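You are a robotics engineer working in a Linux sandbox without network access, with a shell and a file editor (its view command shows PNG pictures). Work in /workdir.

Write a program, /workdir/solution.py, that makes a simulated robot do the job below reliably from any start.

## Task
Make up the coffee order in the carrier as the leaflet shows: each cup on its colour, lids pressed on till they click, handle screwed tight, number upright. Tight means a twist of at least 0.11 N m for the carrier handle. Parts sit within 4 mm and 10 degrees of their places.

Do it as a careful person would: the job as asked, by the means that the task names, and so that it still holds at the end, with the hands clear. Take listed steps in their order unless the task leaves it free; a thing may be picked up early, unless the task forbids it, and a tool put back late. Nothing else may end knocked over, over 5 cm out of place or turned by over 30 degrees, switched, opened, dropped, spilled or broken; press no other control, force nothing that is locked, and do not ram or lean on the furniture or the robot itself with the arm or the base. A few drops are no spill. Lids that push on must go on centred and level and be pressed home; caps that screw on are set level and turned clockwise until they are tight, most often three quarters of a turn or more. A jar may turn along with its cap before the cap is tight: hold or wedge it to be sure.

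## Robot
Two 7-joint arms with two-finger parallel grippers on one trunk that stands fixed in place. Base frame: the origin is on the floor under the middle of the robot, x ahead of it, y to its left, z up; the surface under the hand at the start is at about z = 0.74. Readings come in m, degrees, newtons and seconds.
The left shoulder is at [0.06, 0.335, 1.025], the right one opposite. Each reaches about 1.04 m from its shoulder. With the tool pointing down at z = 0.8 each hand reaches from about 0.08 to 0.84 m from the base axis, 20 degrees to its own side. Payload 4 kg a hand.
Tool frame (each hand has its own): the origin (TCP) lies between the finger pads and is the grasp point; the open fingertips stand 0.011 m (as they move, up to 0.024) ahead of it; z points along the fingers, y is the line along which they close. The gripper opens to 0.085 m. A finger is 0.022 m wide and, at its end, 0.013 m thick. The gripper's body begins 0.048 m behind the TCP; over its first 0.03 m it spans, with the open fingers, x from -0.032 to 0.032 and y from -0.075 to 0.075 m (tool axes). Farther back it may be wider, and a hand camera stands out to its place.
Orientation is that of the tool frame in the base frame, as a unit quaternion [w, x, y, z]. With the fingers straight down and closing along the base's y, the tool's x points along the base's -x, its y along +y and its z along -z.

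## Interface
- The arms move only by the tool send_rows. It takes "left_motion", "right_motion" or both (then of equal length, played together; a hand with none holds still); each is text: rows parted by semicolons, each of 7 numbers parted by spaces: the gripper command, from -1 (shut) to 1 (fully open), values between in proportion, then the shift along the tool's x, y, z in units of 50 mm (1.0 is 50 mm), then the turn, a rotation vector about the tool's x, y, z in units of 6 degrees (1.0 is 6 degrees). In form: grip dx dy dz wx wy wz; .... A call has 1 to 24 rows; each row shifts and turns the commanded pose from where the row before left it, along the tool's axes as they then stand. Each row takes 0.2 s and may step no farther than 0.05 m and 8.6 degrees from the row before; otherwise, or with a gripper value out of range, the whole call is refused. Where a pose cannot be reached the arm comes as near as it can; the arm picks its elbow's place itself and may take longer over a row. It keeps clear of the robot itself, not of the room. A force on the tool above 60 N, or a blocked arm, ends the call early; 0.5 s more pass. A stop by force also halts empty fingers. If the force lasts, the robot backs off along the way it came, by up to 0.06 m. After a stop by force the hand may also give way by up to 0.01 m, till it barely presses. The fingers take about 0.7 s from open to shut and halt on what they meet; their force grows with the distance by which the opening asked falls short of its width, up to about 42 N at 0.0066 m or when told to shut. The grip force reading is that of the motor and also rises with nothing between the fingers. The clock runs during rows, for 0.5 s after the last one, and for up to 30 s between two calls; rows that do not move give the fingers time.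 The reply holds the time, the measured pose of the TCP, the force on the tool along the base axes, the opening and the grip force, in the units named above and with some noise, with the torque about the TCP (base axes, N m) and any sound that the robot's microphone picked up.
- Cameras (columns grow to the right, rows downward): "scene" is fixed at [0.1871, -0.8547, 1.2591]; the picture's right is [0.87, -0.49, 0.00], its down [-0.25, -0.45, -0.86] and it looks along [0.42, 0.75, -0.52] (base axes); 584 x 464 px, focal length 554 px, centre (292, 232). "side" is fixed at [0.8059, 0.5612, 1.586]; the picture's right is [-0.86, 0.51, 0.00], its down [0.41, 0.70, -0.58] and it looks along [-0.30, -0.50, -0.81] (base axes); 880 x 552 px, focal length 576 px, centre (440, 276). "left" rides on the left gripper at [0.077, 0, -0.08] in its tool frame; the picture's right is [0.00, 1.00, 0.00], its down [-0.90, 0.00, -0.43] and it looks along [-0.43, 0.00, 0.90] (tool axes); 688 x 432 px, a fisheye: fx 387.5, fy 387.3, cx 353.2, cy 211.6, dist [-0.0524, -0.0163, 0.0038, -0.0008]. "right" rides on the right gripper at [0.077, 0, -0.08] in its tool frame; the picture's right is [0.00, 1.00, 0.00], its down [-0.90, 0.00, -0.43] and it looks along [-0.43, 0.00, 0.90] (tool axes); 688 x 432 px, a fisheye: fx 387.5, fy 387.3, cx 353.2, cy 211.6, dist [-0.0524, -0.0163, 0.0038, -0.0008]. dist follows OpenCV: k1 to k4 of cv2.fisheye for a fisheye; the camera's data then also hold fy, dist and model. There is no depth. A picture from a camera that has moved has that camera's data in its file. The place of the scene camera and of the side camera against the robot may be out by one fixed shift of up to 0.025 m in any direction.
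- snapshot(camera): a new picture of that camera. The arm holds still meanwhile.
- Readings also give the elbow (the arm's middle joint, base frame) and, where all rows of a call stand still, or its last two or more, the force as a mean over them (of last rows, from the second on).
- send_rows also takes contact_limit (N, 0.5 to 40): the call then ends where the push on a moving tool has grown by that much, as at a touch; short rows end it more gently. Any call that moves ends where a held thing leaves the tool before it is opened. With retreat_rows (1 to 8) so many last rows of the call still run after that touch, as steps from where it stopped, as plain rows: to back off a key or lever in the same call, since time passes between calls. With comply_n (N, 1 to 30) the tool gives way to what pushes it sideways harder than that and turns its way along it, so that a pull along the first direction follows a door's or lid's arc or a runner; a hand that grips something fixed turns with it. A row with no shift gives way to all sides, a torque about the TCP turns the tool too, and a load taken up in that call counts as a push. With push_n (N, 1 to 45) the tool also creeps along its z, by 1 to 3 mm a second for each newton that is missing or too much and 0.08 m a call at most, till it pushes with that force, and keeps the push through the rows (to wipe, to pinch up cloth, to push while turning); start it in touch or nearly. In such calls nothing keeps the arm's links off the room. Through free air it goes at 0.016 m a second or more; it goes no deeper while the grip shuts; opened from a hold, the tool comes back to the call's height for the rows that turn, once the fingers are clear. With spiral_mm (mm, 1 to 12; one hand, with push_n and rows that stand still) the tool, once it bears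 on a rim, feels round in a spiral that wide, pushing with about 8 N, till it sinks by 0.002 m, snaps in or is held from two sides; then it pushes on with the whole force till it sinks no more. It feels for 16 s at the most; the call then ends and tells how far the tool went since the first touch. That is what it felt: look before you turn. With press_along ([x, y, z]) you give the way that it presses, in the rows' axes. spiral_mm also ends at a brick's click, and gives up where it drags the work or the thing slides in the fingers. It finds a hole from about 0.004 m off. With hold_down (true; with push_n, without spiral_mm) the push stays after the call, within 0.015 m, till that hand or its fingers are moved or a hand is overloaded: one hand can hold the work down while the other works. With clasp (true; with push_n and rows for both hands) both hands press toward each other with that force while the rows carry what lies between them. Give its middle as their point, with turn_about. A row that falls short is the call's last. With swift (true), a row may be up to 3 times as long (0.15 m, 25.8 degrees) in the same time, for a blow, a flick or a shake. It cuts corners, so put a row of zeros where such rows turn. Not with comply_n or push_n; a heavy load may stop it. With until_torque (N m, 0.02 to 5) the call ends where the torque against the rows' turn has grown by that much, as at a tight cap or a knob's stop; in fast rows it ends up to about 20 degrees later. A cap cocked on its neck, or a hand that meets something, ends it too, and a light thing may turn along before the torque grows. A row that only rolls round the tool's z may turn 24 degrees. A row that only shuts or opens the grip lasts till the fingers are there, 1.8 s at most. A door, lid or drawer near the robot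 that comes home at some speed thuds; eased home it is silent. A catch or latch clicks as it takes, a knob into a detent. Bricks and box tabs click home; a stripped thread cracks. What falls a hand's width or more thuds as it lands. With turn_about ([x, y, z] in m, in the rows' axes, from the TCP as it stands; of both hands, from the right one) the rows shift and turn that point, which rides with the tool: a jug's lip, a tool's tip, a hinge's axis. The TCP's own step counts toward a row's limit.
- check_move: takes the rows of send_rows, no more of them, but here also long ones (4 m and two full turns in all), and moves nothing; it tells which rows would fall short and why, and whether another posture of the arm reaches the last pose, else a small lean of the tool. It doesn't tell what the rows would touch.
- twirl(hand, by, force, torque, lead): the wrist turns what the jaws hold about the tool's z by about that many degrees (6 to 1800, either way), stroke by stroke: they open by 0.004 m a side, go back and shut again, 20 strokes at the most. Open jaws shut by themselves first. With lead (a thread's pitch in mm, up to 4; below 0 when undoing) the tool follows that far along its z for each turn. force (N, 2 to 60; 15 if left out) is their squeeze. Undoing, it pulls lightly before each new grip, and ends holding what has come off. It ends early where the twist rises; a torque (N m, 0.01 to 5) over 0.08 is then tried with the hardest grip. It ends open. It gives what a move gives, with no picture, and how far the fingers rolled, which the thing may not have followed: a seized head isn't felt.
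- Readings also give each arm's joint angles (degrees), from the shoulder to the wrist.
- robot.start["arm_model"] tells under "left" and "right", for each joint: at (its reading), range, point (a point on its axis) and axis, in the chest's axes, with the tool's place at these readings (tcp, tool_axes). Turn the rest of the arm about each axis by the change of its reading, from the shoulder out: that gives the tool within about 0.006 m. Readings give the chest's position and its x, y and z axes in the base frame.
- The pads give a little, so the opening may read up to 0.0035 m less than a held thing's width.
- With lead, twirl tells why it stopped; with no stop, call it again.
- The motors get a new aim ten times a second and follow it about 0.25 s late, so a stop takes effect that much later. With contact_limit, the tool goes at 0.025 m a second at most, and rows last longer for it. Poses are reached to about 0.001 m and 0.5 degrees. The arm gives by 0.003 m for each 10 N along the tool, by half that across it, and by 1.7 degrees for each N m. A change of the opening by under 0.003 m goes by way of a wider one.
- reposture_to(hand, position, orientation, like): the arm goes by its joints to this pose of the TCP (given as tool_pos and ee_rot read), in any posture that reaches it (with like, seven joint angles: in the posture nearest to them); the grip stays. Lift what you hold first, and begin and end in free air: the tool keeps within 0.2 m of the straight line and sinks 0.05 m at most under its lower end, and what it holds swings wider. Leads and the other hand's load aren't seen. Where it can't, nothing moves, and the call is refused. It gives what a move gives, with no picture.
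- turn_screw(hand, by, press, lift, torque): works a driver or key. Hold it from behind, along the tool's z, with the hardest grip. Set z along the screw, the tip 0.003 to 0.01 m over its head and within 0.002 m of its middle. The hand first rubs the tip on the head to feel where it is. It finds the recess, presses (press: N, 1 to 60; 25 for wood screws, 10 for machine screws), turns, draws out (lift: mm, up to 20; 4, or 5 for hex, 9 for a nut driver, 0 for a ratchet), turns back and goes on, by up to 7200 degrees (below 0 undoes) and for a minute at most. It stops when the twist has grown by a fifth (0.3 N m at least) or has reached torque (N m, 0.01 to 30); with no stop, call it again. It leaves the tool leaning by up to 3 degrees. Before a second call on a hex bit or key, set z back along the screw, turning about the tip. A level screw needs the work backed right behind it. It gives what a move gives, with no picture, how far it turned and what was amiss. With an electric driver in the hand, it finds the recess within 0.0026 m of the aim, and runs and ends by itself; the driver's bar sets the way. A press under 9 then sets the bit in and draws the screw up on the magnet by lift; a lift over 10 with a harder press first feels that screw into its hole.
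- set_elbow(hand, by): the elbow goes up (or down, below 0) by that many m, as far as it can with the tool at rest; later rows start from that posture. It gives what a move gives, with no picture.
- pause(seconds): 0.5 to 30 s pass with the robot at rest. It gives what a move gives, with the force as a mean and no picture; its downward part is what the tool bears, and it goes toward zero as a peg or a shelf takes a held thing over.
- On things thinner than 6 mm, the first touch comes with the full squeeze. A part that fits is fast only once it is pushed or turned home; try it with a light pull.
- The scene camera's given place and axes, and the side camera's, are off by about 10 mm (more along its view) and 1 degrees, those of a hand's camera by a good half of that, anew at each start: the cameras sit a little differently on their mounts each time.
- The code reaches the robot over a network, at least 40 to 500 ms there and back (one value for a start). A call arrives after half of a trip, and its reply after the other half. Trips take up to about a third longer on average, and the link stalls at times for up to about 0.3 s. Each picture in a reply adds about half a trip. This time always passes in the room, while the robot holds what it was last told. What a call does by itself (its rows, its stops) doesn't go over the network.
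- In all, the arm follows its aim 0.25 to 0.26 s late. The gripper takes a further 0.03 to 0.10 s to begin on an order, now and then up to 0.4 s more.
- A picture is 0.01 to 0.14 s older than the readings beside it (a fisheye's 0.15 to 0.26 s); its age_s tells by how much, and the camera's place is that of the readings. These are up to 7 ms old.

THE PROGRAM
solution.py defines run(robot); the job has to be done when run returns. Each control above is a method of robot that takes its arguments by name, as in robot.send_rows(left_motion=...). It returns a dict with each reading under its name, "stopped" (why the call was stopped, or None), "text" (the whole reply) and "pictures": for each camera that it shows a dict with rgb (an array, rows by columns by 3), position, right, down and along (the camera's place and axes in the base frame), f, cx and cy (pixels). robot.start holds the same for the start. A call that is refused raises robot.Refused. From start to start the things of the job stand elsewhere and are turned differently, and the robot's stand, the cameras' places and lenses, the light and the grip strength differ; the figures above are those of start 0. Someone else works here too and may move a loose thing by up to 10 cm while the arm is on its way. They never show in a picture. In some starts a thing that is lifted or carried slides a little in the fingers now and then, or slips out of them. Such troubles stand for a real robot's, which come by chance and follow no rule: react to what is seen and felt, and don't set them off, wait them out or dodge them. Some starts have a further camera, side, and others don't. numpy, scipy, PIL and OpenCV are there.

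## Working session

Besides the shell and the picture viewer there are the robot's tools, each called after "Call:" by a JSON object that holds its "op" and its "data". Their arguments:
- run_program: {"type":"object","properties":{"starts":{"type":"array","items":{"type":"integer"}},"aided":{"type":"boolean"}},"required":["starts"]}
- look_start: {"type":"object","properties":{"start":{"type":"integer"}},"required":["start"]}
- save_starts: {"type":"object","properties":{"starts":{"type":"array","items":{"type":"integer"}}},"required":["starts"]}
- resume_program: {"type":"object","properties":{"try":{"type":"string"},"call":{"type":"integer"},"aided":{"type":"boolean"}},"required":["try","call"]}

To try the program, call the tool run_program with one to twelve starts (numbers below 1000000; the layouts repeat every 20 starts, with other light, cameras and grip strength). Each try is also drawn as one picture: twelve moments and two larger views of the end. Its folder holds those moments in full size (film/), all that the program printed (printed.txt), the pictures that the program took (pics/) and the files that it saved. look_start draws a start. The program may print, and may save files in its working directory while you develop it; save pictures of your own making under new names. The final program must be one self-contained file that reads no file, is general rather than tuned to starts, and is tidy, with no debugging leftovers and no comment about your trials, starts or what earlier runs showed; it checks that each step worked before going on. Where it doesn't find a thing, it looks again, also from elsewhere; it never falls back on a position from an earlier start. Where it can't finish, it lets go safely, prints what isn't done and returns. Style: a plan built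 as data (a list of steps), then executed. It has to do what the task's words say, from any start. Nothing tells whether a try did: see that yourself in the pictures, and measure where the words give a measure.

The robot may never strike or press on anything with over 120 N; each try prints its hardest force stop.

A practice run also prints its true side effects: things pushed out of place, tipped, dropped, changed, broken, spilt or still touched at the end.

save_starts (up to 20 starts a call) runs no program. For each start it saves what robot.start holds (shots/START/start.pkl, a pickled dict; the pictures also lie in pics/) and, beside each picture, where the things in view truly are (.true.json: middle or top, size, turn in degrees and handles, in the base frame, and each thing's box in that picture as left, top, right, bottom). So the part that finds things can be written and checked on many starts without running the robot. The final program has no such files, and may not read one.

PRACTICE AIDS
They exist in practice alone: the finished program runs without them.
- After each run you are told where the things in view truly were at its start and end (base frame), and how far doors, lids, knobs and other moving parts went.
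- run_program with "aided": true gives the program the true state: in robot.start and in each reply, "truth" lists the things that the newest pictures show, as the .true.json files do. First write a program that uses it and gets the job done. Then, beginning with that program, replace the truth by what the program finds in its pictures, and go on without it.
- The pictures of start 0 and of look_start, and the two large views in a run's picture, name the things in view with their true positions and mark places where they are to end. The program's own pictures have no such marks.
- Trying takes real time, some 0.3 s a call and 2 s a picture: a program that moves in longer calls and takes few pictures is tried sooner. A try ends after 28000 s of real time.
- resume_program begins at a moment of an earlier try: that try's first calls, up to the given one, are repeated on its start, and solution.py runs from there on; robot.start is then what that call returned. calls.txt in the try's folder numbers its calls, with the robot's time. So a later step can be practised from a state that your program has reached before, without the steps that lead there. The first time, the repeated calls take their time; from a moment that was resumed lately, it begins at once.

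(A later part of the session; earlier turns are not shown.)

View /workdir/runs/008_start9/film.png

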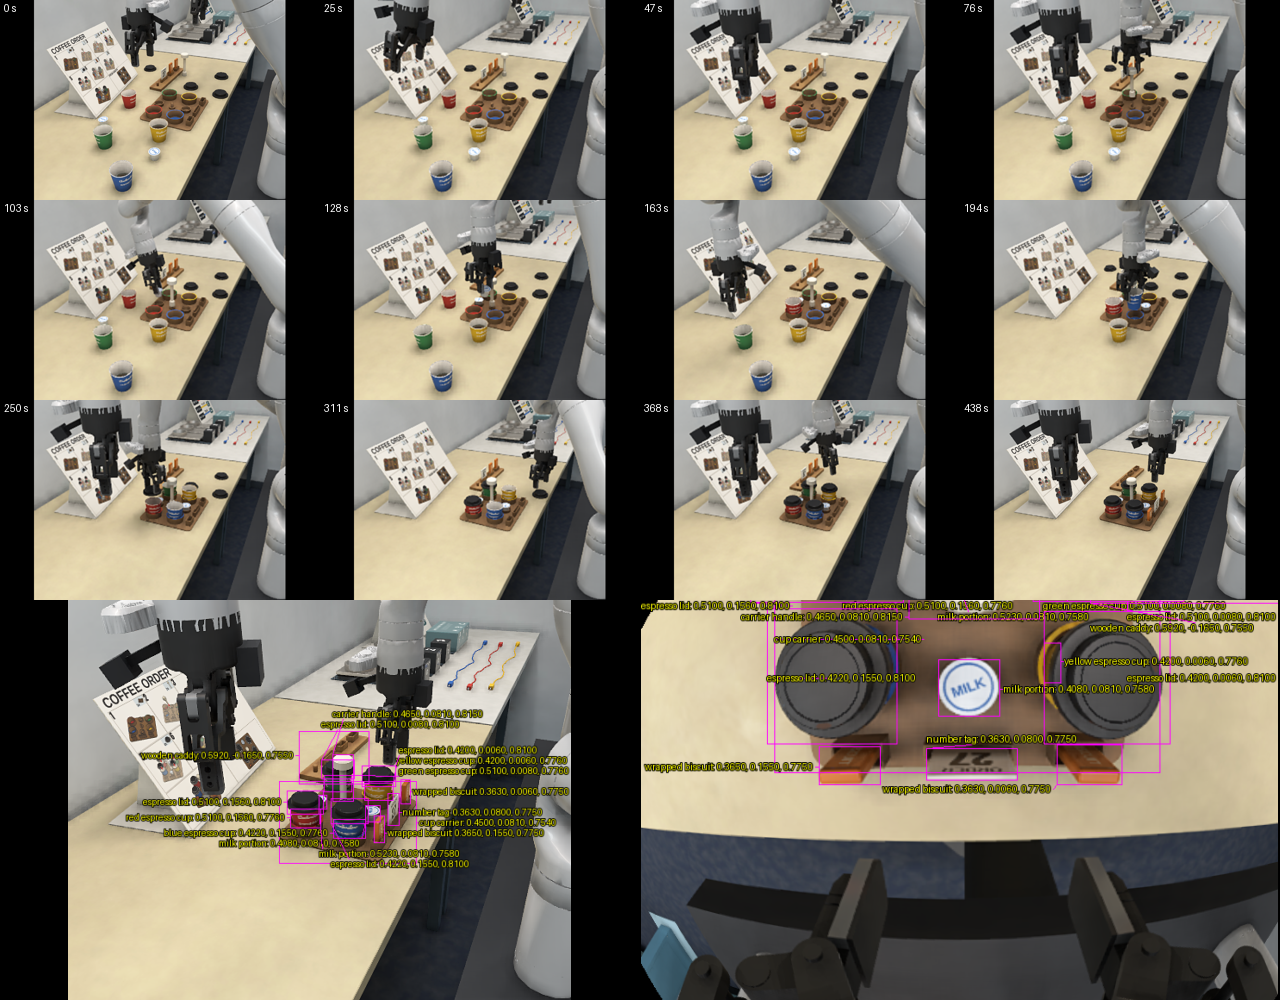

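```bash
cd /workdir; ls; ls src dev runs; cat src/a_head.py src/b_things.py
```

```text
dev
pics
runs
shots
solution.py
src
start0
v
dev:
aided_job.py
cal0.npy
cal0.py
geo.py
lib0.py
m1.py
m2.py
m3.py
t_plan.py
t_post.py
truthworld.py

runs:
002_start0
003_start0
004_start0
005_start0
006_start0
007_start0
008_start0
008_start9

src:
a_head.py
b_things.py
d_arm.py
e_grip.py
"""Make up the coffee order in the carrier, in the order of the leaflet.

The hand cameras survey the table and are calibrated on the carrier's coloured rings. Each part
is then looked at, gripped, looked at again in the fingers, lowered by touch and checked.
Lengths are in metres and angles in degrees. A pose is a 4 x 4 matrix in the base frame, and a
thing's origin is the middle of its foot.
"""
from dataclasses import dataclass, field
from typing import NamedTuple

import cv2
import numpy as np
from scipy import ndimage
from scipy.optimize import least_squares
from scipy.spatial.transform import Rotation


class Trouble(Exception):
    """A step did not go as it should."""


# ---------------------------------------------------------------- poses

def frame(position=(0, 0, 0), turn=(0, 0, 0)):
    """The pose with this position and rotation vector."""
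    pose = np.eye(4)
    pose[:3, :3] = Rotation.from_rotvec(turn, degrees=True).as_matrix()
    pose[:3, 3] = position
    return pose


def upright(x, y, z, yaw=0.0):
    return frame((x, y, z), (0, 0, yaw))


def inverse(pose):
    return np.linalg.inv(pose)


def apply(pose, points):
    """Points, given in the axes of one or many poses, in the base frame."""
    turned = np.asarray(points, float) @ np.swapaxes(pose[..., :3, :3], -1, -2)
    return turned + (pose[..., None, :3, 3] if pose.ndim > 2 else pose[:3, 3])


def shifted(pose, by):
    moved = pose.copy()
    moved[..., :3, 3] += by
    return moved


def at_height(pose, z):
    moved = pose.copy()
    moved[..., 2, 3] = z
    return moved


def turn_between(a, b):
    """The rotation vector that takes pose a to pose b, in the axes of a."""
    return Rotation.from_matrix(a[:3, :3].T @ b[:3, :3]).as_rotvec(degrees=True)


def gap(a, b):
    return float(np.linalg.norm(a[:3, 3] - b[:3, 3]))


def wrap(angle):
    return (angle + 180.0) % 360.0 - 180.0


def unit(vectors):
    return vectors / (np.linalg.norm(vectors, axis=-1, keepdims=True) + 1e-12)


def yaw_of(pose):
    return float(np.degrees(np.arctan2(pose[1, 0], pose[0, 0])))


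def tilt_of(pose):
    return float(np.degrees(np.arccos(np.clip(pose[2, 2], -1, 1))))


def tool_pose(position, heading, pitch=0.0):
    """Fingers down, the camera's side towards the heading, the tips pitched towards that side."""
    heading, pitch = np.broadcast_arrays(np.radians(heading), np.radians(pitch))
    ch, sh, cp, sp = np.cos(heading), np.sin(heading), np.cos(pitch), np.sin(pitch)
    pose = np.zeros(heading.shape + (4, 4))
    pose[..., :3, 0] = np.stack([ch * cp, sh * cp, sp], -1)
    pose[..., :3, 1] = np.stack([sh, -ch, 0 * ch], -1)
    pose[..., :3, 2] = np.stack([ch * sp, sh * sp, -cp], -1)
    pose[..., :3, 3] = position
    pose[..., 3, 3] = 1
    return pose


def heading_of(pose):
    return np.degrees(np.arctan2(pose[..., 0, 1], -pose[..., 1, 1]))


def pitch_of(pose):
    return np.degrees(np.arctan2(pose[..., 2, 0], -pose[..., 2, 2]))


# ---------------------------------------------------------------- the things and the hand

def circle(radius, z, x=0.0, y=0.0, count=48):
    angle = np.linspace(0, 2 * np.pi, count, endpoint=False)
    return np.stack([x + radius * np.cos(angle), y + radius * np.sin(angle), z + 0 * angle], -1)


def cone(r0, r1, z0, z1, x=0.0, y=0.0):
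    return np.vstack([circle(r0, z0, x, y), circle(r1, z1, x, y)])


def block(xs, ys, zs, spacing=1.0):
    """Points on the faces of a box with these ranges."""
    ticks = [np.linspace(lo, hi, int(np.ceil(abs(hi - lo) / spacing)) + 1) for lo, hi in (xs, ys, zs)]
    grid = np.stack(np.meshgrid(*ticks, indexing="ij"), -1)
    outside = np.ones(grid.shape[:3], bool)
    outside[1:-1, 1:-1, 1:-1] = False
    return grid[outside]


def brick(length, depth, z0, z1, x=0.0, y=0.0):
    return block((x - length / 2, x + length / 2), (y - depth / 2, y + depth / 2), (z0, z1))


TABLE_Z = 0.74
WELLS = {"red": (-0.074, 0.044), "green": (0.074, 0.044), "blue": (-0.074, -0.044), "yellow": (0.074, -0.044)}
RING_RADIUS, RING_Z, FLOOR_Z = 0.0302, 0.029, 0.005
MILK_WELL_Y, SLOT_Y, BISCUIT_SLOT_X = 0.058, -0.101, 0.074
PIN_TOP, THREAD_START, THREAD_END = 0.027, 0.017, 0.011
CADDY_SLOTS = (("tag", -0.042), ("biscuit", 0.030), ("biscuit", 0.095))
CADDY_FLOOR = 0.014
LEAFLET_WIDTH, LEAFLET_HEIGHT, LEAFLET_LEAN = 0.42, 0.265, 0.15

# Each kind of thing as a list of convex pieces.
SHAPES = {
    "cup": [cone(0.022, 0.030, 0, 0.062)],
    "lid": [cone(0.0335, 0.0335, 0, 0.006), cone(0.026, 0.026, 0.006, 0.016)],
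    "milk": [cone(0.013, 0.0155, 0, 0.025), cone(0.018, 0.018, 0.025, 0.026)],
    "handle": [cone(0.0112, 0.0112, 0, 0.02), cone(0.0065, 0.0065, 0.02, 0.06),
               cone(0.0065, 0.0065, 0.06, 0.098), cone(0.019, 0.019, 0.098, 0.115)],
    "biscuit": [brick(0.028, 0.010, 0, 0.06)],
    "tag": [brick(0.050, 0.003, 0, 0.06)],
    "carrier": [brick(0.236, 0.206, 0, FLOOR_Z, y=-0.015), cone(0.0045, 0.0045, 0, PIN_TOP),
                brick(0.058, 0.0114, 0, 0.025, y=SLOT_Y)]
    + [cone(0.032, 0.032, 0, RING_Z, x, y) for x, y in WELLS.values()]
    + [cone(0.0195, 0.0195, 0, 0.017, y=s * MILK_WELL_Y) for s in (-1, 1)]
    + [brick(0.037, 0.0186, 0, 0.027, s * BISCUIT_SLOT_X, SLOT_Y) for s in (-1, 1)],
    "caddy": [brick(0.26, 0.06, 0, CADDY_FLOOR), cone(0.005, 0.005, 0, 0.03, x=-0.105)]
    + [brick(0.058 if kind == "tag" else 0.037, 0.0114 if kind == "tag" else 0.0186, 0, 0.03, x)
       for kind, x in CADDY_SLOTS],
    "leaflet": [brick(LEAFLET_WIDTH, LEAFLET_LEAN / 20, 0, LEAFLET_HEIGHT * (i + 1) / 20, y=LEAFLET_LEAN * (i + 0.5) / 20)
                for i in range(20)] + [brick(LEAFLET_WIDTH, 0.05, 0, LEAFLET_HEIGHT, y=LEAFLET_LEAN + 0.025)],
}
ROUND = ("cup", "lid", "milk", "handle")


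@dataclass(eq=False)
class Thing:
    kind: str
    pose: np.ndarray
    colour: str = ""
    seat: np.ndarray = None     # its pose in the carrier, once it is there

    @property
    def name(self):
        return f"{self.colour} {self.kind}".strip()

    def pieces(self):
        return [apply(self.pose, piece) for piece in SHAPES[self.kind]]


FULL_OPENING = 0.085
CAMERA_PLACE, CAMERA_PITCH = np.array([0.077, 0.0, -0.08]), 25.5


def tip_depth(opening):
    """How far the fingertips stand ahead of the TCP."""
    return float(np.sqrt(0.0575 ** 2 - (opening / 2 - 0.0057) ** 2)) - 0.033


def hand_pieces(opening, spacing=1.0):
    """The hand as convex pieces in the tool frame; the first two are the fingers."""
    tip, y = tip_depth(opening), opening / 2
    one_side = [
        block((-0.011, 0.011), (y, y + 0.013), (tip - 0.042, tip), spacing / 2),
        block((-0.014, 0.014), (y, y + 0.031), (tip - 0.058, tip - 0.040), spacing),
        np.vstack([block((-0.0195, 0.0195), (at - 0.008, at + 0.008), (z, z), spacing) for at, z in
                   np.linspace((y + 0.008, tip - 0.042), (0.016, -0.078), 5)]),
        block((-0.014, 0.014), (0.056, 0.075), (-0.092, -0.033), spacing)]
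    return [piece * (1, side, 1) for piece in one_side for side in (1, -1)] + [
        block((-0.022, 0.022), (-0.06, 0.06), (-0.1, -0.048), spacing),
        block((-0.038, 0.038), (-0.038, 0.038), (-0.2, -0.1), spacing * 1.5),
        block((-0.057, -0.034), (-0.018, 0.018), (-0.128, -0.083), spacing),
        block((0.036, 0.098), (-0.017, 0.017), (-0.125, -0.081), spacing),
        block((0.03, 0.082), (-0.048, 0.048), (-0.17, -0.135), spacing * 1.5)]


class Relief:
    """The height of everything that stands on the table, for judging clearances."""
    CELL, CORNER, SIZE = 0.002, np.array([0.0, -0.9]), (900, 640)
    MARGINS = (0.002, 0.004, 0.008, 0.012, 0.018, 0.026)

    def __init__(self, things, table_z):
        self.table_z = table_z
        self.heights = np.zeros(self.SIZE, np.float32)
        self.grown = {0: self.heights}
        for piece in sorted((p for thing in things for p in thing.pieces()), key=lambda p: p[:, 2].max()):
            outline = np.round((piece[:, :2] - self.CORNER) / self.CELL * 16).astype(np.int32)
            cv2.fillConvexPoly(self.heights, cv2.convexHull(outline), float(piece[:, 2].max()), shift=4)

    def under(self, points, margin=0):
        """The greatest height within the margin around each point."""
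        if margin not in self.grown:
            across = 2 * round(margin / self.CELL) + 1
            disc = cv2.getStructuringElement(cv2.MORPH_ELLIPSE, (across, across))
            self.grown[margin] = cv2.dilate(self.heights, disc)
        cell = ((points[..., :2] - self.CORNER) / self.CELL + 0.5).astype(np.int32)
        return self.grown[margin][cell[..., 1].clip(0, self.SIZE[0] - 1), cell[..., 0].clip(0, self.SIZE[1] - 1)]

    def room(self, poses, opening):
        """For each tool pose, the margin by which the hand can come straight down to it."""
        pieces = hand_pieces(opening, 0.012)
        points = apply(poses, np.vstack(pieces))
        headroom = np.where(np.arange(points.shape[1]) < 2 * len(pieces[0]), 0.0, 0.6)
        room = np.full(len(poses), -1.0)
        free = np.flatnonzero((points[..., 2] > self.table_z + 0.001 + 0.015 * headroom).all(1))
        for margin in self.MARGINS:
            free = free[(points[free, :, 2] > self.under(points[free], margin) + margin * headroom).all(1)]
            room[free] = margin
        return room

    def hides(self, eye, points):
        """Whether something stands between each point and the eye."""
        towards = unit(eye - points)
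        line = points[:, None] + np.linspace(0.004, 0.16, 40)[None, :, None] * towards[:, None]
        return ((line[..., 2] < self.under(line)) & (line[..., 2] < eye[2])).any(1)
```

```bash
cd /workdir; cat src/d_arm.py src/e_grip.py
```

```text
# ---------------------------------------------------------------- the arms

UPPER_ARM, FOREARM, WRIST_TO_TCP = 0.4208, 0.3145, 0.3095
ROW_SHIFT, ROW_TURN = 0.05, 6.0
SAFE_HEIGHT = 0.15      # fingertips this far over the table pass everything but the leaflet


class Link:
    """The robot and its newest readings."""

    def __init__(self, robot):
        self.robot = robot
        self.readings = dict(robot.start)

    def call(self, control, **arguments):
        try:
            reply = getattr(self.robot, control)(**arguments)
        except self.robot.Refused as refusal:
            raise Trouble(f"the robot refused a call: {refusal}")
        self.readings.update(reply)
        return reply


class Arm:
    def __init__(self, link, side):
        self.link, self.side = link, side
        model = link.robot.start["arm_model"][side]
        self.shoulder = np.array(link.readings["chest position"]) + model["point"][1]
        self.roll_sign = -np.sign(np.dot(model["axis"][6], model["tool_axes"][2]))
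        self.outward = 1 if side == "left" else -1
        self.opening = self.width if self.width > 0.002 else FULL_OPENING
        self.opening = min(self.opening, FULL_OPENING)
        self.mount = None       # the camera's true pose in its stated one, once it is calibrated
        self.load = None        # the thing in the fingers
        self.hold = None        # its pose in the tool frame

    def reading(self, name):
        return self.link.readings[f"{self.side}_{name}"]

    @property
    def width(self):
        return self.reading("gripper_width")

    @property
    def pose(self):
        w, x, y, z = self.reading("ee_rot")
        return frame(self.reading("tool_pos"), Rotation.from_quat([x, y, z, w]).as_rotvec(degrees=True))

    def azimuth(self, poses):
        away = poses[..., :2, 3] - self.shoulder[:2]
        return np.degrees(np.arctan2(away[..., 1], away[..., 0]))

    def posture(self, poses):
        """For each tool pose, the degrees that the joints have to spare and the wrist's roll."""
        ahead, across = poses[:, None, :3, 2], poses[:, None, :3, 1]
        span = poses[:, None, :3, 3] - WRIST_TO_TCP * ahead - self.shoulder
        length = np.linalg.norm(span, axis=-1, keepdims=True)
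        bend = (length[..., 0] ** 2 - UPPER_ARM ** 2 - FOREARM ** 2) / (2 * UPPER_ARM * FOREARM)
        elbow_angle = np.degrees(np.arccos(bend.clip(-1, 1))) - 500 * (bend - 1).clip(0)
        along = unit(span)
        sideways = unit(np.cross(along, [0, 0, 1.0]))
        swivel = np.arange(-40, 41, 10)
        out = (np.cos(np.radians(swivel))[:, None] * np.cross(sideways, along)
               + np.sin(np.radians(swivel))[:, None] * sideways)
        foot = ((length ** 2 + UPPER_ARM ** 2 - FOREARM ** 2) / (2 * length)).clip(0, UPPER_ARM)
        forearm = unit(span - foot * along - np.sqrt(UPPER_ARM ** 2 - foot ** 2) * out)
        wrist_angle = np.degrees(np.arccos((forearm * ahead).sum(-1).clip(-1, 1)))
        hinge = unit(np.cross(forearm, ahead))
        roll = np.degrees(np.arctan2((np.cross(hinge, across) * ahead).sum(-1), -(hinge * across).sum(-1)))
        wrist_twist = np.degrees(np.arccos((hinge * np.cross(out, along)).sum(-1).clip(-1, 1)))
        spare = np.minimum.reduce(np.broadcast_arrays(
            elbow_angle - 12, 140 - elbow_angle, wrist_angle - 12, 113 - wrist_angle,
            170 - np.abs(roll), 110 - wrist_twist)) - 0.25 * np.abs(swivel)
        best = np.arange(len(poses)), spare.argmax(1)
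        return spare[best], roll[best]

    def winding(self, pose, roll):
        """The pose's heading, counted through so that the wrist need not pass its stop."""
        nearby = self.azimuth(pose) + roll
        return float(nearby + wrap(heading_of(pose) - nearby))

    def sweep(self, start, goal, first, last):
        """Close poses on the straight line between two poses whose windings are given."""
        count = int(np.ceil(max(gap(start, goal) / 0.015, abs(last - first) / 6,
                                abs(pitch_of(goal) - pitch_of(start)) / 6, 1))) + 1
        return tool_pose(np.linspace(start[:3, 3], goal[:3, 3], count), np.linspace(first, last, count),
                         np.linspace(pitch_of(start), pitch_of(goal), count))

    def routes(self, goal, relief, floor=0.0):
        """Ways to the goal that are clear and in reach, lowest first: up, across and down."""
        start = self.pose
        first = self.winding(start, self.roll_sign * self.reading("joint angles")[6])
        last = self.winding(goal, self.posture(goal[None])[1][0])
        body = hand_pieces(self.opening, 0.02)
        if self.load:
            body += [apply(self.hold, piece) for piece in SHAPES[self.load.kind]]
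        body = np.vstack(body)
        middle = (start[:3, 3] + goal[:3, 3]) / 2
        inward = unit((self.shoulder - middle) * (1, 1, 0))
        lowest = max(min(start[2, 3], goal[2, 3]), floor)
        for z in np.arange(lowest, max(lowest, relief.table_z + 0.36) + 0.01, 0.015):
            a, b = at_height(start, max(z, start[2, 3])), at_height(goal, max(z, goal[2, 3]))
            for detour in (None, 0.0, 0.1, 0.2, -0.1):
                if detour is None:
                    legs = [self.sweep(a, b, first, last)]
                else:
                    via = at_height(tool_pose(middle + detour * inward, (first + last) / 2), z)
                    legs = [self.sweep(a, via, first, (first + last) / 2), self.sweep(via, b, (first + last) / 2, last)]
                across = np.vstack(legs)
                off_end = np.minimum(*(np.linalg.norm(across[:, :2, 3] - end[:2, 3], axis=1)
                                       + np.abs(wrap(heading_of(across) - heading_of(end))) / 600 for end in (a, b)))
                points = apply(across, body)
                top = np.where(off_end[:, None] < 0.02, relief.under(points, 0.002), relief.under(points, 0.018) + 0.012)
                if (points[..., 2] > np.maximum(top, relief.table_z + 0.012)).all() \
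                        and (self.posture(across[off_end > 0.02])[0] > -3).all():
                    yield [self.sweep(start, a, first, first)] + legs + [self.sweep(b, goal, last, last)]

    def row(self, shift=(0, 0, 0), turn=(0, 0, 0)):
        numbers = [2 * self.opening / FULL_OPENING - 1, *np.divide(shift, ROW_SHIFT), *np.divide(turn, ROW_TURN)]
        return " ".join(f"{number:.5f}" for number in numbers)

    def rows(self, poses):
        """The rows that take the tool from where it is through these poses."""
        chain = [self.pose, *poses]
        return [self.row((inverse(a) @ b)[:3, 3], turn_between(a, b)) for a, b in zip(chain, chain[1:])]

    def send(self, rows, **options):
        """Play the rows; the reply is that of the last call, or of the one that was stopped."""
        for i in range(0, len(rows), 24):
            reply = self.link.call("send_rows", **{f"{self.side}_motion": "; ".join(rows[i:i + 24])}, **options)
            if reply["stopped"]:
                break
        return reply

    def steps(self, legs, stride, ease):
        """The legs cut into row-sized steps, with short steps at both ends of each if eased."""
        poses = []
        for leg in legs:
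            first = heading_of(leg[0])
            last = first + wrap(np.diff(heading_of(leg))).sum()
            size = max(gap(leg[0], leg[-1]) / stride, np.hypot(last - first, pitch_of(leg[-1]) - pitch_of(leg[0])) / 7.8)
            if size < 0.02:
                continue
            weights = np.ones(int(np.ceil(size)))
            if ease:
                weights = np.r_[0.4, np.ones(int(np.ceil(max(size - 0.8, 0)))), 0.4]
            share = np.cumsum(weights) / weights.sum()
            poses += list(tool_pose(leg[0, :3, 3] + share[:, None] * (leg[-1, :3, 3] - leg[0, :3, 3]),
                                    first + share * (last - first),
                                    pitch_of(leg[0]) + share * (pitch_of(leg[-1]) - pitch_of(leg[0]))))
        return poses

    def can_follow(self, poses):
        every = max(1, int(np.ceil(len(poses) / 22)))
        rows = self.rows(poses[every - 1:-1:every] + poses[-1:])
        return "short" not in self.link.call("check_move", **{f"{self.side}_motion": "; ".join(rows)})["text"]

    def travel(self, goal, relief, floor=0.0):
        """Go to the goal over and round whatever is in the way, and come to rest there."""
        for _, legs in zip(range(6), self.routes(goal, relief, floor)):
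            poses = self.steps(legs, 0.036 if self.load else 0.046, bool(self.load)) or [goal]
            if self.can_follow(poses):
                stopped = self.send(self.rows(poses) + [self.row()] * 2)["stopped"]
                if stopped or gap(self.pose, goal) > 0.008 or np.linalg.norm(turn_between(self.pose, goal)) > 3:
                    raise Trouble(f"the {self.side} hand did not arrive ({stopped})")
                return
        raise Trouble(f"the {self.side} hand has no clear way")

    def straight(self, goal, stride=0.03, rest=0, **options):
        """A short straight move."""
        start = self.pose
        turn = turn_between(start, goal)
        count = int(np.ceil(max(gap(start, goal) / stride, np.linalg.norm(turn) / 6, 1)))
        poses = [shifted(start @ frame(turn=turn * share), (goal[:3, 3] - start[:3, 3]) * share)
                 for share in np.arange(1, count + 1) / count]
        return self.send(self.rows(poses) + [self.row()] * rest, **options)

    def settle(self, goal, tolerance=0.0006):
        """Correct the small errors that a move leaves."""
        for _ in range(3):
            if np.linalg.norm(self.pose[:2, 3] - goal[:2, 3]) < tolerance and gap(self.pose, goal) < 2 * tolerance:
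                break
            self.straight(goal)

    def set_opening(self, opening):
        self.opening = float(np.clip(opening, 0, FULL_OPENING))
        return self.send([self.row()])


# ---------------------------------------------------------------- choosing a grip

class Grip(NamedTuple):
    width: float        # of the thing between the pads
    opening: float      # of the fingers round it
    squeeze: float      # by how much less than the width they are asked to open
    pinch: float        # height over the thing's foot at which the pads meet it
    tips: float         # least height of the fingertips over its foot
    entry: float        # how far over its seat it is just free of the carrier


GRIPS = {
    "handle": Grip(0.038, 0.058, 0.008, 0.107, 0.093, 0.013),
    "milk": Grip(0.036, 0.048, 0.004, 0.0255, 0.0145, 0.014),
    "cup": Grip(0.060, 0.076, 0.004, 0.061, 0.038, 0.026),
    "lid": Grip(0.052, 0.072, 0.006, 0.013, 0.0068, 0.008),
    "biscuit": Grip(0.028, 0.042, 0.004, 0.048, 0.034, 0.025),
    "tag": Grip(0.050, 0.063, 0.004, 0.048, 0.034, 0.023),
}
PITCHES = (0, -8, 8, -14, 14, -20, 20, -27, 27, -35, 35)
HEADINGS = np.arange(0, 360, 10.0)


class Transfer(NamedTuple):
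    """How one hand takes a thing from where it is to its place."""
    score: float
    arm: Arm
    grip: Grip
    take: np.ndarray    # the tool's pose as it grips
    put: np.ndarray     # its pose as it lets go


def grasp(grip, heading, pitch):
    """The tool's pose in the axes of the thing that it grips."""
    pose = tool_pose((0, 0, grip.pinch), heading, pitch)
    past = (grip.pinch - grip.tips - 0.011 * abs(np.sin(np.radians(pitch)))) / np.cos(np.radians(pitch))
    return shifted(pose, pose[:3, 2] * (max(past, 0.002) - tip_depth(grip.width)))


def hover_z(table_z):
    return table_z + SAFE_HEIGHT + 0.02


def merit(arm, poses, room, table_z):
    """How good each pose is to work in and to come down to; -inf where it will not do."""
    spare, roll = arm.posture(poses)
    spare = np.minimum(spare, arm.posture(at_height(poses, hover_z(table_z)))[0])
    value = 2.2 * np.log(np.maximum(room, 1e-4) / 0.026) + np.minimum(spare, 18) / 6
    return np.where((room > 0) & (spare > 0), value, -np.inf), roll


def transfers(arms, thing, seat, relief):
    """The ways to take the thing to the seat, best first."""
    grip, found = GRIPS[thing.kind], []
    spins = np.array([upright(0, 0, 0, yaw) for yaw in (HEADINGS if thing.kind in ROUND else (0, 180))])
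    for pitch in PITCHES:
        hold = spins @ grasp(grip, 90, pitch)
        takes, puts = thing.pose @ hold, seat @ hold
        take_room, put_room = relief.room(takes, grip.opening), relief.room(puts, grip.opening)
        for arm in arms:
            take_merit, take_roll = merit(arm, takes, take_room, relief.table_z)
            put_merit, put_roll = merit(arm, puts, put_room, relief.table_z)
            roll_now = arm.roll_sign * arm.reading("joint angles")[6]
            score = (take_merit[:, None] + put_merit - abs(pitch) / 9 - np.abs(take_roll[:, None] - put_roll) / 150
                     - np.abs(take_roll - roll_now)[:, None] / 250 + 3 * arm.outward * thing.pose[1, 3])
            if thing.kind not in ROUND:
                score -= 8 * (1 - np.eye(2))    # the side that faced the customer is to face outward
            i, j = np.unravel_index(score.argmax(), score.shape)
            if np.isfinite(score[i, j]):
                found.append(Transfer(float(score[i, j]), arm, grip, takes[i], puts[j]))
    return sorted(found, key=lambda transfer: -transfer.score)
```

```bash
cd /workdir; cat dev/truthworld.py dev/aided_job.py; cat dev/geo.py dev/cal0.py
```

```text
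def from_truth(t):
    n=t['name']; kind={'cup carrier':'carrier','carrier handle':'handle','wooden caddy':'caddy','order leaflet':'leaflet','number tag':'tag','wrapped biscuit':'biscuit','milk portion':'milk','espresso lid':'lid'}.get(n,'cup' if 'espresso cup' in n else None)
    if kind is None: return None
    c=t['centre']; pose=upright(c[0],c[1],c[2]-t['size'][2]/2,t['yaw'])
    if kind=='carrier': pose=pose@upright(0,0.015,0)
    if kind=='leaflet': pose=pose@upright(0,-0.0965,0)
    if abs(pose[2,3]-0.74)<0.0015: pose[2,3]=0.74
    th=Thing(kind,pose,n.split()[0] if kind=='cup' else ''); th.tilt=t['tilt']; return th
import pickle
class Job:
    def __init__(s,robot):
        s.link=Link(robot); s.arms=[Arm(s.link,x) for x in ('left','right')]; s.table_z=0.74; s.log=[]
        s.things=[t for t in map(from_truth,robot.start['truth']) if t]
        call=s.link.call
        def logged(control,**k):
            r=call(control,**k)
            ex=[l for l in r['text'].split('\n') if not l.startswith(('left_','right_','chest','clock','taken','left joints','right joints','stops so far'))]
            if ex and not (control=='check_move' and 'short' not in r['text']): print('    >',control,s.link.readings['clock'],[e.replace('the force on the tool changed by as much as was asked; the commanded pose now lies on the row\'s line, as far along as the tool got','touch') for e in ex])
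            return r
        s.link.call=logged
    def relief(s,*without): return Relief([t for t in s.things if t not in without],s.table_z)
    def one(s,k): return [t for t in s.things if t.kind==k][0]
    def look(s,arm,tag,thing=None):
        r=s.link.call('snapshot',camera=arm.side)
        seen=[t for t in map(from_truth,r['truth']) if t]
        for t in seen:
            same=[o for o in s.things if o.name==t.name]
            if not same: s.things.append(t); continue
            if arm.load in same: arm.load.pose=arm.pose@arm.hold
            o=min(same,key=lambda o:gap(o.pose,t.pose))
            if gap(o.pose,t.pose)>0.14 and len(same)<{'lid':4,'milk':2,'biscuit':2}.get(t.kind,1): s.things.append(t); continue
            if gap(o.pose,t.pose)>0.0025 or t.tilt>2: print('    moved',o.name,'held' if o is arm.load else '',np.round((t.pose-o.pose)[:3,3]*1000),'tilt',t.tilt,'at',tag,s.link.readings['clock'])
            if o is arm.load:
                if gap(o.pose,t.pose)>0.0015: arm.hold=inverse(arm.pose)@shifted(o.pose,(t.pose-o.pose)[:3,3])
            else: o.pose=t.pose
        s.log.append(dict(tag=tag,side=arm.side,pic=r['pictures'][arm.side],truth=r['truth'],tool=arm.pose,width=arm.width,hold=arm.hold if arm.load else None,thing=thing and (thing.name,thing.pose.copy())))
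    def view(s,arm,target,dist,heading,pitch):
        pose=tool_pose((0,0,0),heading,pitch); a=np.radians(CAMERA_PITCH)
        return shifted(pose,np.array(target)-pose[:3,:3]@(CAMERA_PLACE+dist*np.array([-np.sin(a),0,np.cos(a)])))
    def park(s,arm):
        goal=tool_pose((0.42,arm.outward*0.5,1.06),arm.outward*25,0)
        if gap(arm.pose,goal)>0.1: arm.travel(goal,s.relief(),1.0)
    def survey(s):
        for arm in s.arms[::-1]:
            o=arm.outward
            for x,y in ((0.48,0.2),(0.70,0.22),(0.52,0.42)):
                arm.travel(s.view(arm,(x,o*y,0.74),0.42,0,25 if x>0.6 else 15),s.relief(),1.0); s.look(arm,'survey')
        for arm in s.arms:
            c=s.one('carrier').pose; az=arm.azimuth(c)
            for d,rel,p in ((0.27,-125,0),(0.26,-40,25),(0.33,45,0),(0.27,130,-15)):
                arm.travel(s.view(arm,c[:3,3]+(0,0,0.02),d,az+rel,p),s.relief(),0.9); s.look(arm,'calib')
            if arm is s.arms[0]: s.park(arm)
    def status(s,arm,tag):
        print('  ',tag,s.link.readings['clock'],np.round(arm.pose[:3,3],4),'F',arm.reading('contact_force'),'w',arm.width,arm.reading('grip_force'))
    def move(s,kind,colour,seat_of):
        for attempt in range(3):
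            try: return s.move1(kind,colour,seat_of)
            except Trouble as e:
                print('TROUBLE',e); arm=s.last
                arm.set_opening(GRIPS[kind].opening); arm.load=None; arm.straight(at_height(arm.pose,max(arm.pose[2,3],hover_z(0.74))),rest=2); s.look(arm,'trouble')
    def move1(s,kind,colour,seat_of):
        opts=[(tr,t) for t in s.things if t.kind==kind and t.colour==colour and t.seat is None for tr in transfers(s.arms,t,seat_of(),s.relief(t))[:1]]
        if not opts: print('NO PLAN',kind); return
        tr,thing=max(opts,key=lambda o:o[0].score); arm=s.last=tr.arm; g=tr.grip
        print(thing.name,arm.side,'pitch',round(pitch_of(tr.take)),'t',s.link.readings['clock'])
        s.park([a for a in s.arms if a is not arm][0])
        hz=hover_z(0.74); arm.opening=g.opening
        for i in range(4):
            was=thing.pose.copy(); arm.travel(at_height(tr.take,hz),s.relief(),hz); s.look(arm,'pick',thing)
            if gap(was,thing.pose)<0.01: break
            tr=transfers([arm],thing,seat_of(),s.relief(thing))[0]
        take=shifted(tr.take,(thing.pose-was)[:3,3]); arm.hold=inverse(tr.take)@was
        seat0=seat_of(); rel=inverse(seat0)@tr.put@arm.hold
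        arm.straight(shifted(take,(0,0,0.035)),0.04)
        r=arm.straight(take,0.02,contact_limit=6)
        if r['stopped']: raise Trouble('touched on the way down')
        arm.settle(take,0.001)
        arm.set_opening(g.width-g.squeeze); s.status(arm,'gripped'); arm.hold=inverse(arm.pose)@thing.pose
        if abs(arm.width-g.width)>0.0035: raise Trouble('no grip')
        arm.load=thing
        put=lambda: seat_of()@rel@inverse(arm.hold)
        arm.travel(shifted(put(),(0,0,g.entry+0.03)),s.relief(thing),take[2,3]+(0.035 if kind in ('tag','biscuit') else 0.015)); s.look(arm,'carry',thing); s.status(arm,'over')
        goal=put(); over=shifted(goal,(0,0,g.entry+0.002))
        arm.straight(over); arm.settle(over)
        r=arm.straight(shifted(goal,(0,0,-0.006)),0.01,contact_limit=3)
        print('   touch at',np.round((arm.pose-goal)[:3,3]*1000,1),arm.reading('contact_force'))
        if kind=='lid':
            for f in (10,20,30,42):
                r=arm.send([arm.row()]*6,push_n=f); print('   push',f,np.round((arm.pose-goal)[:3,3]*1000,1),arm.reading('contact_force'))
                if 'click' in r['text']: break
            arm.straight(shifted(arm.pose,(0,0,0.0003*arm.reading('contact_force')[2])))
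        if kind=='handle':
            s.link.call('twirl',hand=arm.side,by=1200,force=25,torque=0.15,lead=2) if TWIRL else None
        arm.load=None; thing.pose=arm.pose@arm.hold; thing.seat=inverse(s.one('carrier').pose)@thing.pose
        arm.set_opening(g.opening)
        arm.straight(at_height(arm.pose,max(hz,arm.pose[2,3]+0.05)),0.04,rest=2); s.look(arm,'placed',thing)
        print('   seat',np.round((inverse(s.one('carrier').pose)@thing.pose)[:3,3]*1000,1))
TWIRL=False
def run(robot):
    j=Job(robot)
    try:
        j.survey()
        car=lambda *p:(lambda: j.one('carrier').pose@upright(*p))
        j.move('handle','',car(0,0,THREAD_START))
        for y in (1,-1): j.move('milk','',car(0,y*MILK_WELL_Y,FLOOR_Z))
        for c,p in WELLS.items(): j.move('cup',c,car(*p,FLOOR_Z))
        for c in WELLS:
            cup=[t for t in j.things if t.name==c+' cup'][0]
            j.move('lid','',lambda: cup.pose@upright(0,0,0.058))
        for x in (1,-1): j.move('biscuit','',car(x*BISCUIT_SLOT_X,SLOT_Y,FLOOR_Z))
        j.move('tag','',car(0,SLOT_Y,FLOOR_Z))
    finally:
        pickle.dump(j.log,open('log.pkl','wb'))
import numpy as np, cv2, pickle
from scipy.spatial.transform import Rotation as Rot
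from scipy.optimize import least_squares
from scipy import ndimage as ndi
class Cam:
    def __init__(s,p,fix=np.zeros(6)):
        s.p=p; s.rgb=p['rgb']; s.set(fix)
    def set(s,fix):
        p=s.p; R=np.array([p['right'],p['down'],p['along']]).T
        u,_,vt=np.linalg.svd(R); R=u@vt
        s.pos=np.array(p['position'])+R@fix[:3]; s.R=R@Rot.from_rotvec(fix[3:6]).as_matrix()
        s.fs=1+(fix[6] if len(fix)>6 else 0)
        return s
    def proj(s,P):
        q=(np.asarray(P)-s.pos)@s.R; p=s.p
        r=np.hypot(q[...,0],q[...,1])+1e-12
        if 'dist' in p:
            t=np.arctan2(r,q[...,2]); k=p['dist']; t2=t*t
            d=t*(1+t2*(k[0]+t2*(k[1]+t2*(k[2]+t2*k[3]))))/r
        else: d=1/q[...,2]
        return np.stack([p['cx']+s.fs*p['f']*d*q[...,0],p['cy']+s.fs*p.get('fy',p['f'])*d*q[...,1]],-1)
    def ray(s,uv):
        p=s.p; uv=np.asarray(uv,float); a=(uv[...,0]-p['cx'])/p['f']/s.fs; b=(uv[...,1]-p['cy'])/p.get('fy',p['f'])/s.fs
        d=np.hypot(a,b)+1e-12; t=d.copy(); k=p['dist']
        for _ in range(12):
            t2=t*t; t=d/(1+t2*(k[0]+t2*(k[1]+t2*(k[2]+t2*k[3]))))
        return np.stack([np.sin(t)*a/d,np.sin(t)*b/d,np.cos(t)],-1)@s.R.T
    def onplane(s,uv,z):
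        r=s.ray(uv); return s.pos+r*((z-s.pos[2])/r[...,2])[...,None]
def samp(img,uv):
    return cv2.remap(img,uv[...,0].astype('f4'),uv[...,1].astype('f4'),cv2.INTER_LINEAR)
def ortho(cam,c,yaw,z,half,res):
    g=np.arange(-half,half,res); X,Y=np.meshgrid(g,-g); a=np.radians(yaw)
    P=np.stack([c[0]+X*np.cos(a)-Y*np.sin(a),c[1]+X*np.sin(a)+Y*np.cos(a),0*X+z],-1)
    uv=cam.proj(P); return cv2.remap(cam.rgb,uv[...,0].astype('f4'),uv[...,1].astype('f4'),cv2.INTER_CUBIC)
from geo import *
S=pickle.load(open('../runs/003_start0/shots.pkl','rb'))
cams=[Cam(r['pictures'][c]) for t,c,r in S if t.startswith('car')]
def colourness(rgb,name):
    f=rgb.astype('f4'); R,G,B=f[...,0],f[...,1],f[...,2]
    return {'red':R-1.45*G+0.0*B,'green':G-R,'blue':B-R,'yellow':G-B*1.2}[name]
names=['red','green','blue','yellow']; sg=np.array([[-1,1],[1,1],[-1,-1],[1,-1]])
th=np.linspace(0,2*np.pi,60,endpoint=False)
def ring(x,i,dr=0):
    cx,cy,yaw,z,a,b,r=x[:7]
    X=sg[i,0]*a+(r+dr)*np.cos(th);Y=sg[i,1]*b+(r+dr)*np.sin(th)
    return np.stack([cx+X*np.cos(yaw)-Y*np.sin(yaw),cy+X*np.sin(yaw)+Y*np.cos(yaw),0*X+z],-1)
x=np.r_[0.4907,-0.03,np.radians(103),0.7694,0.0757,0.045,0.031,0,-0.0035,-0.006,-0.0067,-0.0116,0.0142,0]
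for it,sr in enumerate([8,6,5,4,4,4]):
    obs=[]
    for cam in cams:
        cam.set(x[7:])
        for i,n in enumerate(names):
            uv=cam.proj(ring(x,i)); t=np.roll(uv,-1,0)-np.roll(uv,1,0); nr=np.stack([t[:,1],-t[:,0]],-1); nr/=np.linalg.norm(nr,axis=1)[:,None]
            o=np.arange(-sr-5,sr+5.01,0.25); pr=samp(colourness(cam.rgb,n),uv[:,None]+o[None,:,None]*nr[:,None])
            pr=ndi.gaussian_filter1d(pr,4,axis=1)
            rid=pr[:,20:-20]-np.maximum(pr[:,:-40],pr[:,40:]); k=rid.argmax(1); ok=rid.max(1)>12
            ok&=(uv[:,1]>8)&(uv[:,1]<424)
            obs.append((cam,i,uv+o[20:-20][k][:,None]*nr,nr,ok))
    def res(x):
        out=[]
        for cam,i,m,nr,ok in obs:
            cam.set(x[7:]); out.append(((cam.proj(ring(x,i))-m)*nr).sum(1)[ok])
        return np.concatenate(out)
    r=least_squares(res,x,loss='cauchy',f_scale=max(0.4,sr/4 if it<4 else 0),x_scale=1e-3); x=r.x
    print(len(r.fun),np.median(abs(r.fun)).round(3),np.round(x,4))
np.save('cal0.npy',x)
for c in cams: c.set(x[7:])
cv2.imwrite('../v/a.png',np.hstack([ortho(cams[4],x[:2],np.degrees(x[2]),z,0.13,0.00025) for z in (x[3],)])[...,::-1])
for cam in cams:
    A=[];b=[];rr=[]
    for c,i,m,nr,ok in obs:
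        if c is cam:
            e=((cam.proj(ring(x,i))-m)*nr).sum(1); ok=ok&(abs(e)<1.5)
            s=np.linalg.lstsq(np.c_[nr,np.ones(len(nr))][ok],e[ok],rcond=None)[0]; rr.append(np.round(s,2))
    print(*rr)
print(np.round(x*1000,2))
```

```bash
cd /workdir; python - <<'E'
s=open('dev/aided_job.py').read()
s=s.replace("import pickle\n","import pickle,builtins\nLOG=open('verbose.txt','w')\ndef print(*a):\n    t=' '.join(map(str,a)); LOG.write(t+'\\n'); LOG.flush()\n    if any(k in t for k in ('TROUBLE','NO PLAN','thud','slip','left the')) or ('moved' in t): builtins.print(t[:150])\n",1)
s=s.replace("""        if kind=='lid':
            for f in (10,20,30,42):""","""        if kind=='lid' and 'snap' not in r['text']:
            for f in (10,20):""").replace("if 'click' in r['text']: break","if 'snap' in r['text']: break")
open('dev/aided_job.py','w').write(s)
E
cat src/a_head.py src/b_things.py src/d_arm.py src/e_grip.py dev/truthworld.py dev/aided_job.py > solution.py; python -c "import ast;ast.parse(open('solution.py').read())"; du -sh runs/008*; df -h . | tail -1
```

```text
74M	runs/008_start0
74M	runs/008_start9
/dev/vda        252G  1.7G   80G   3% /
```

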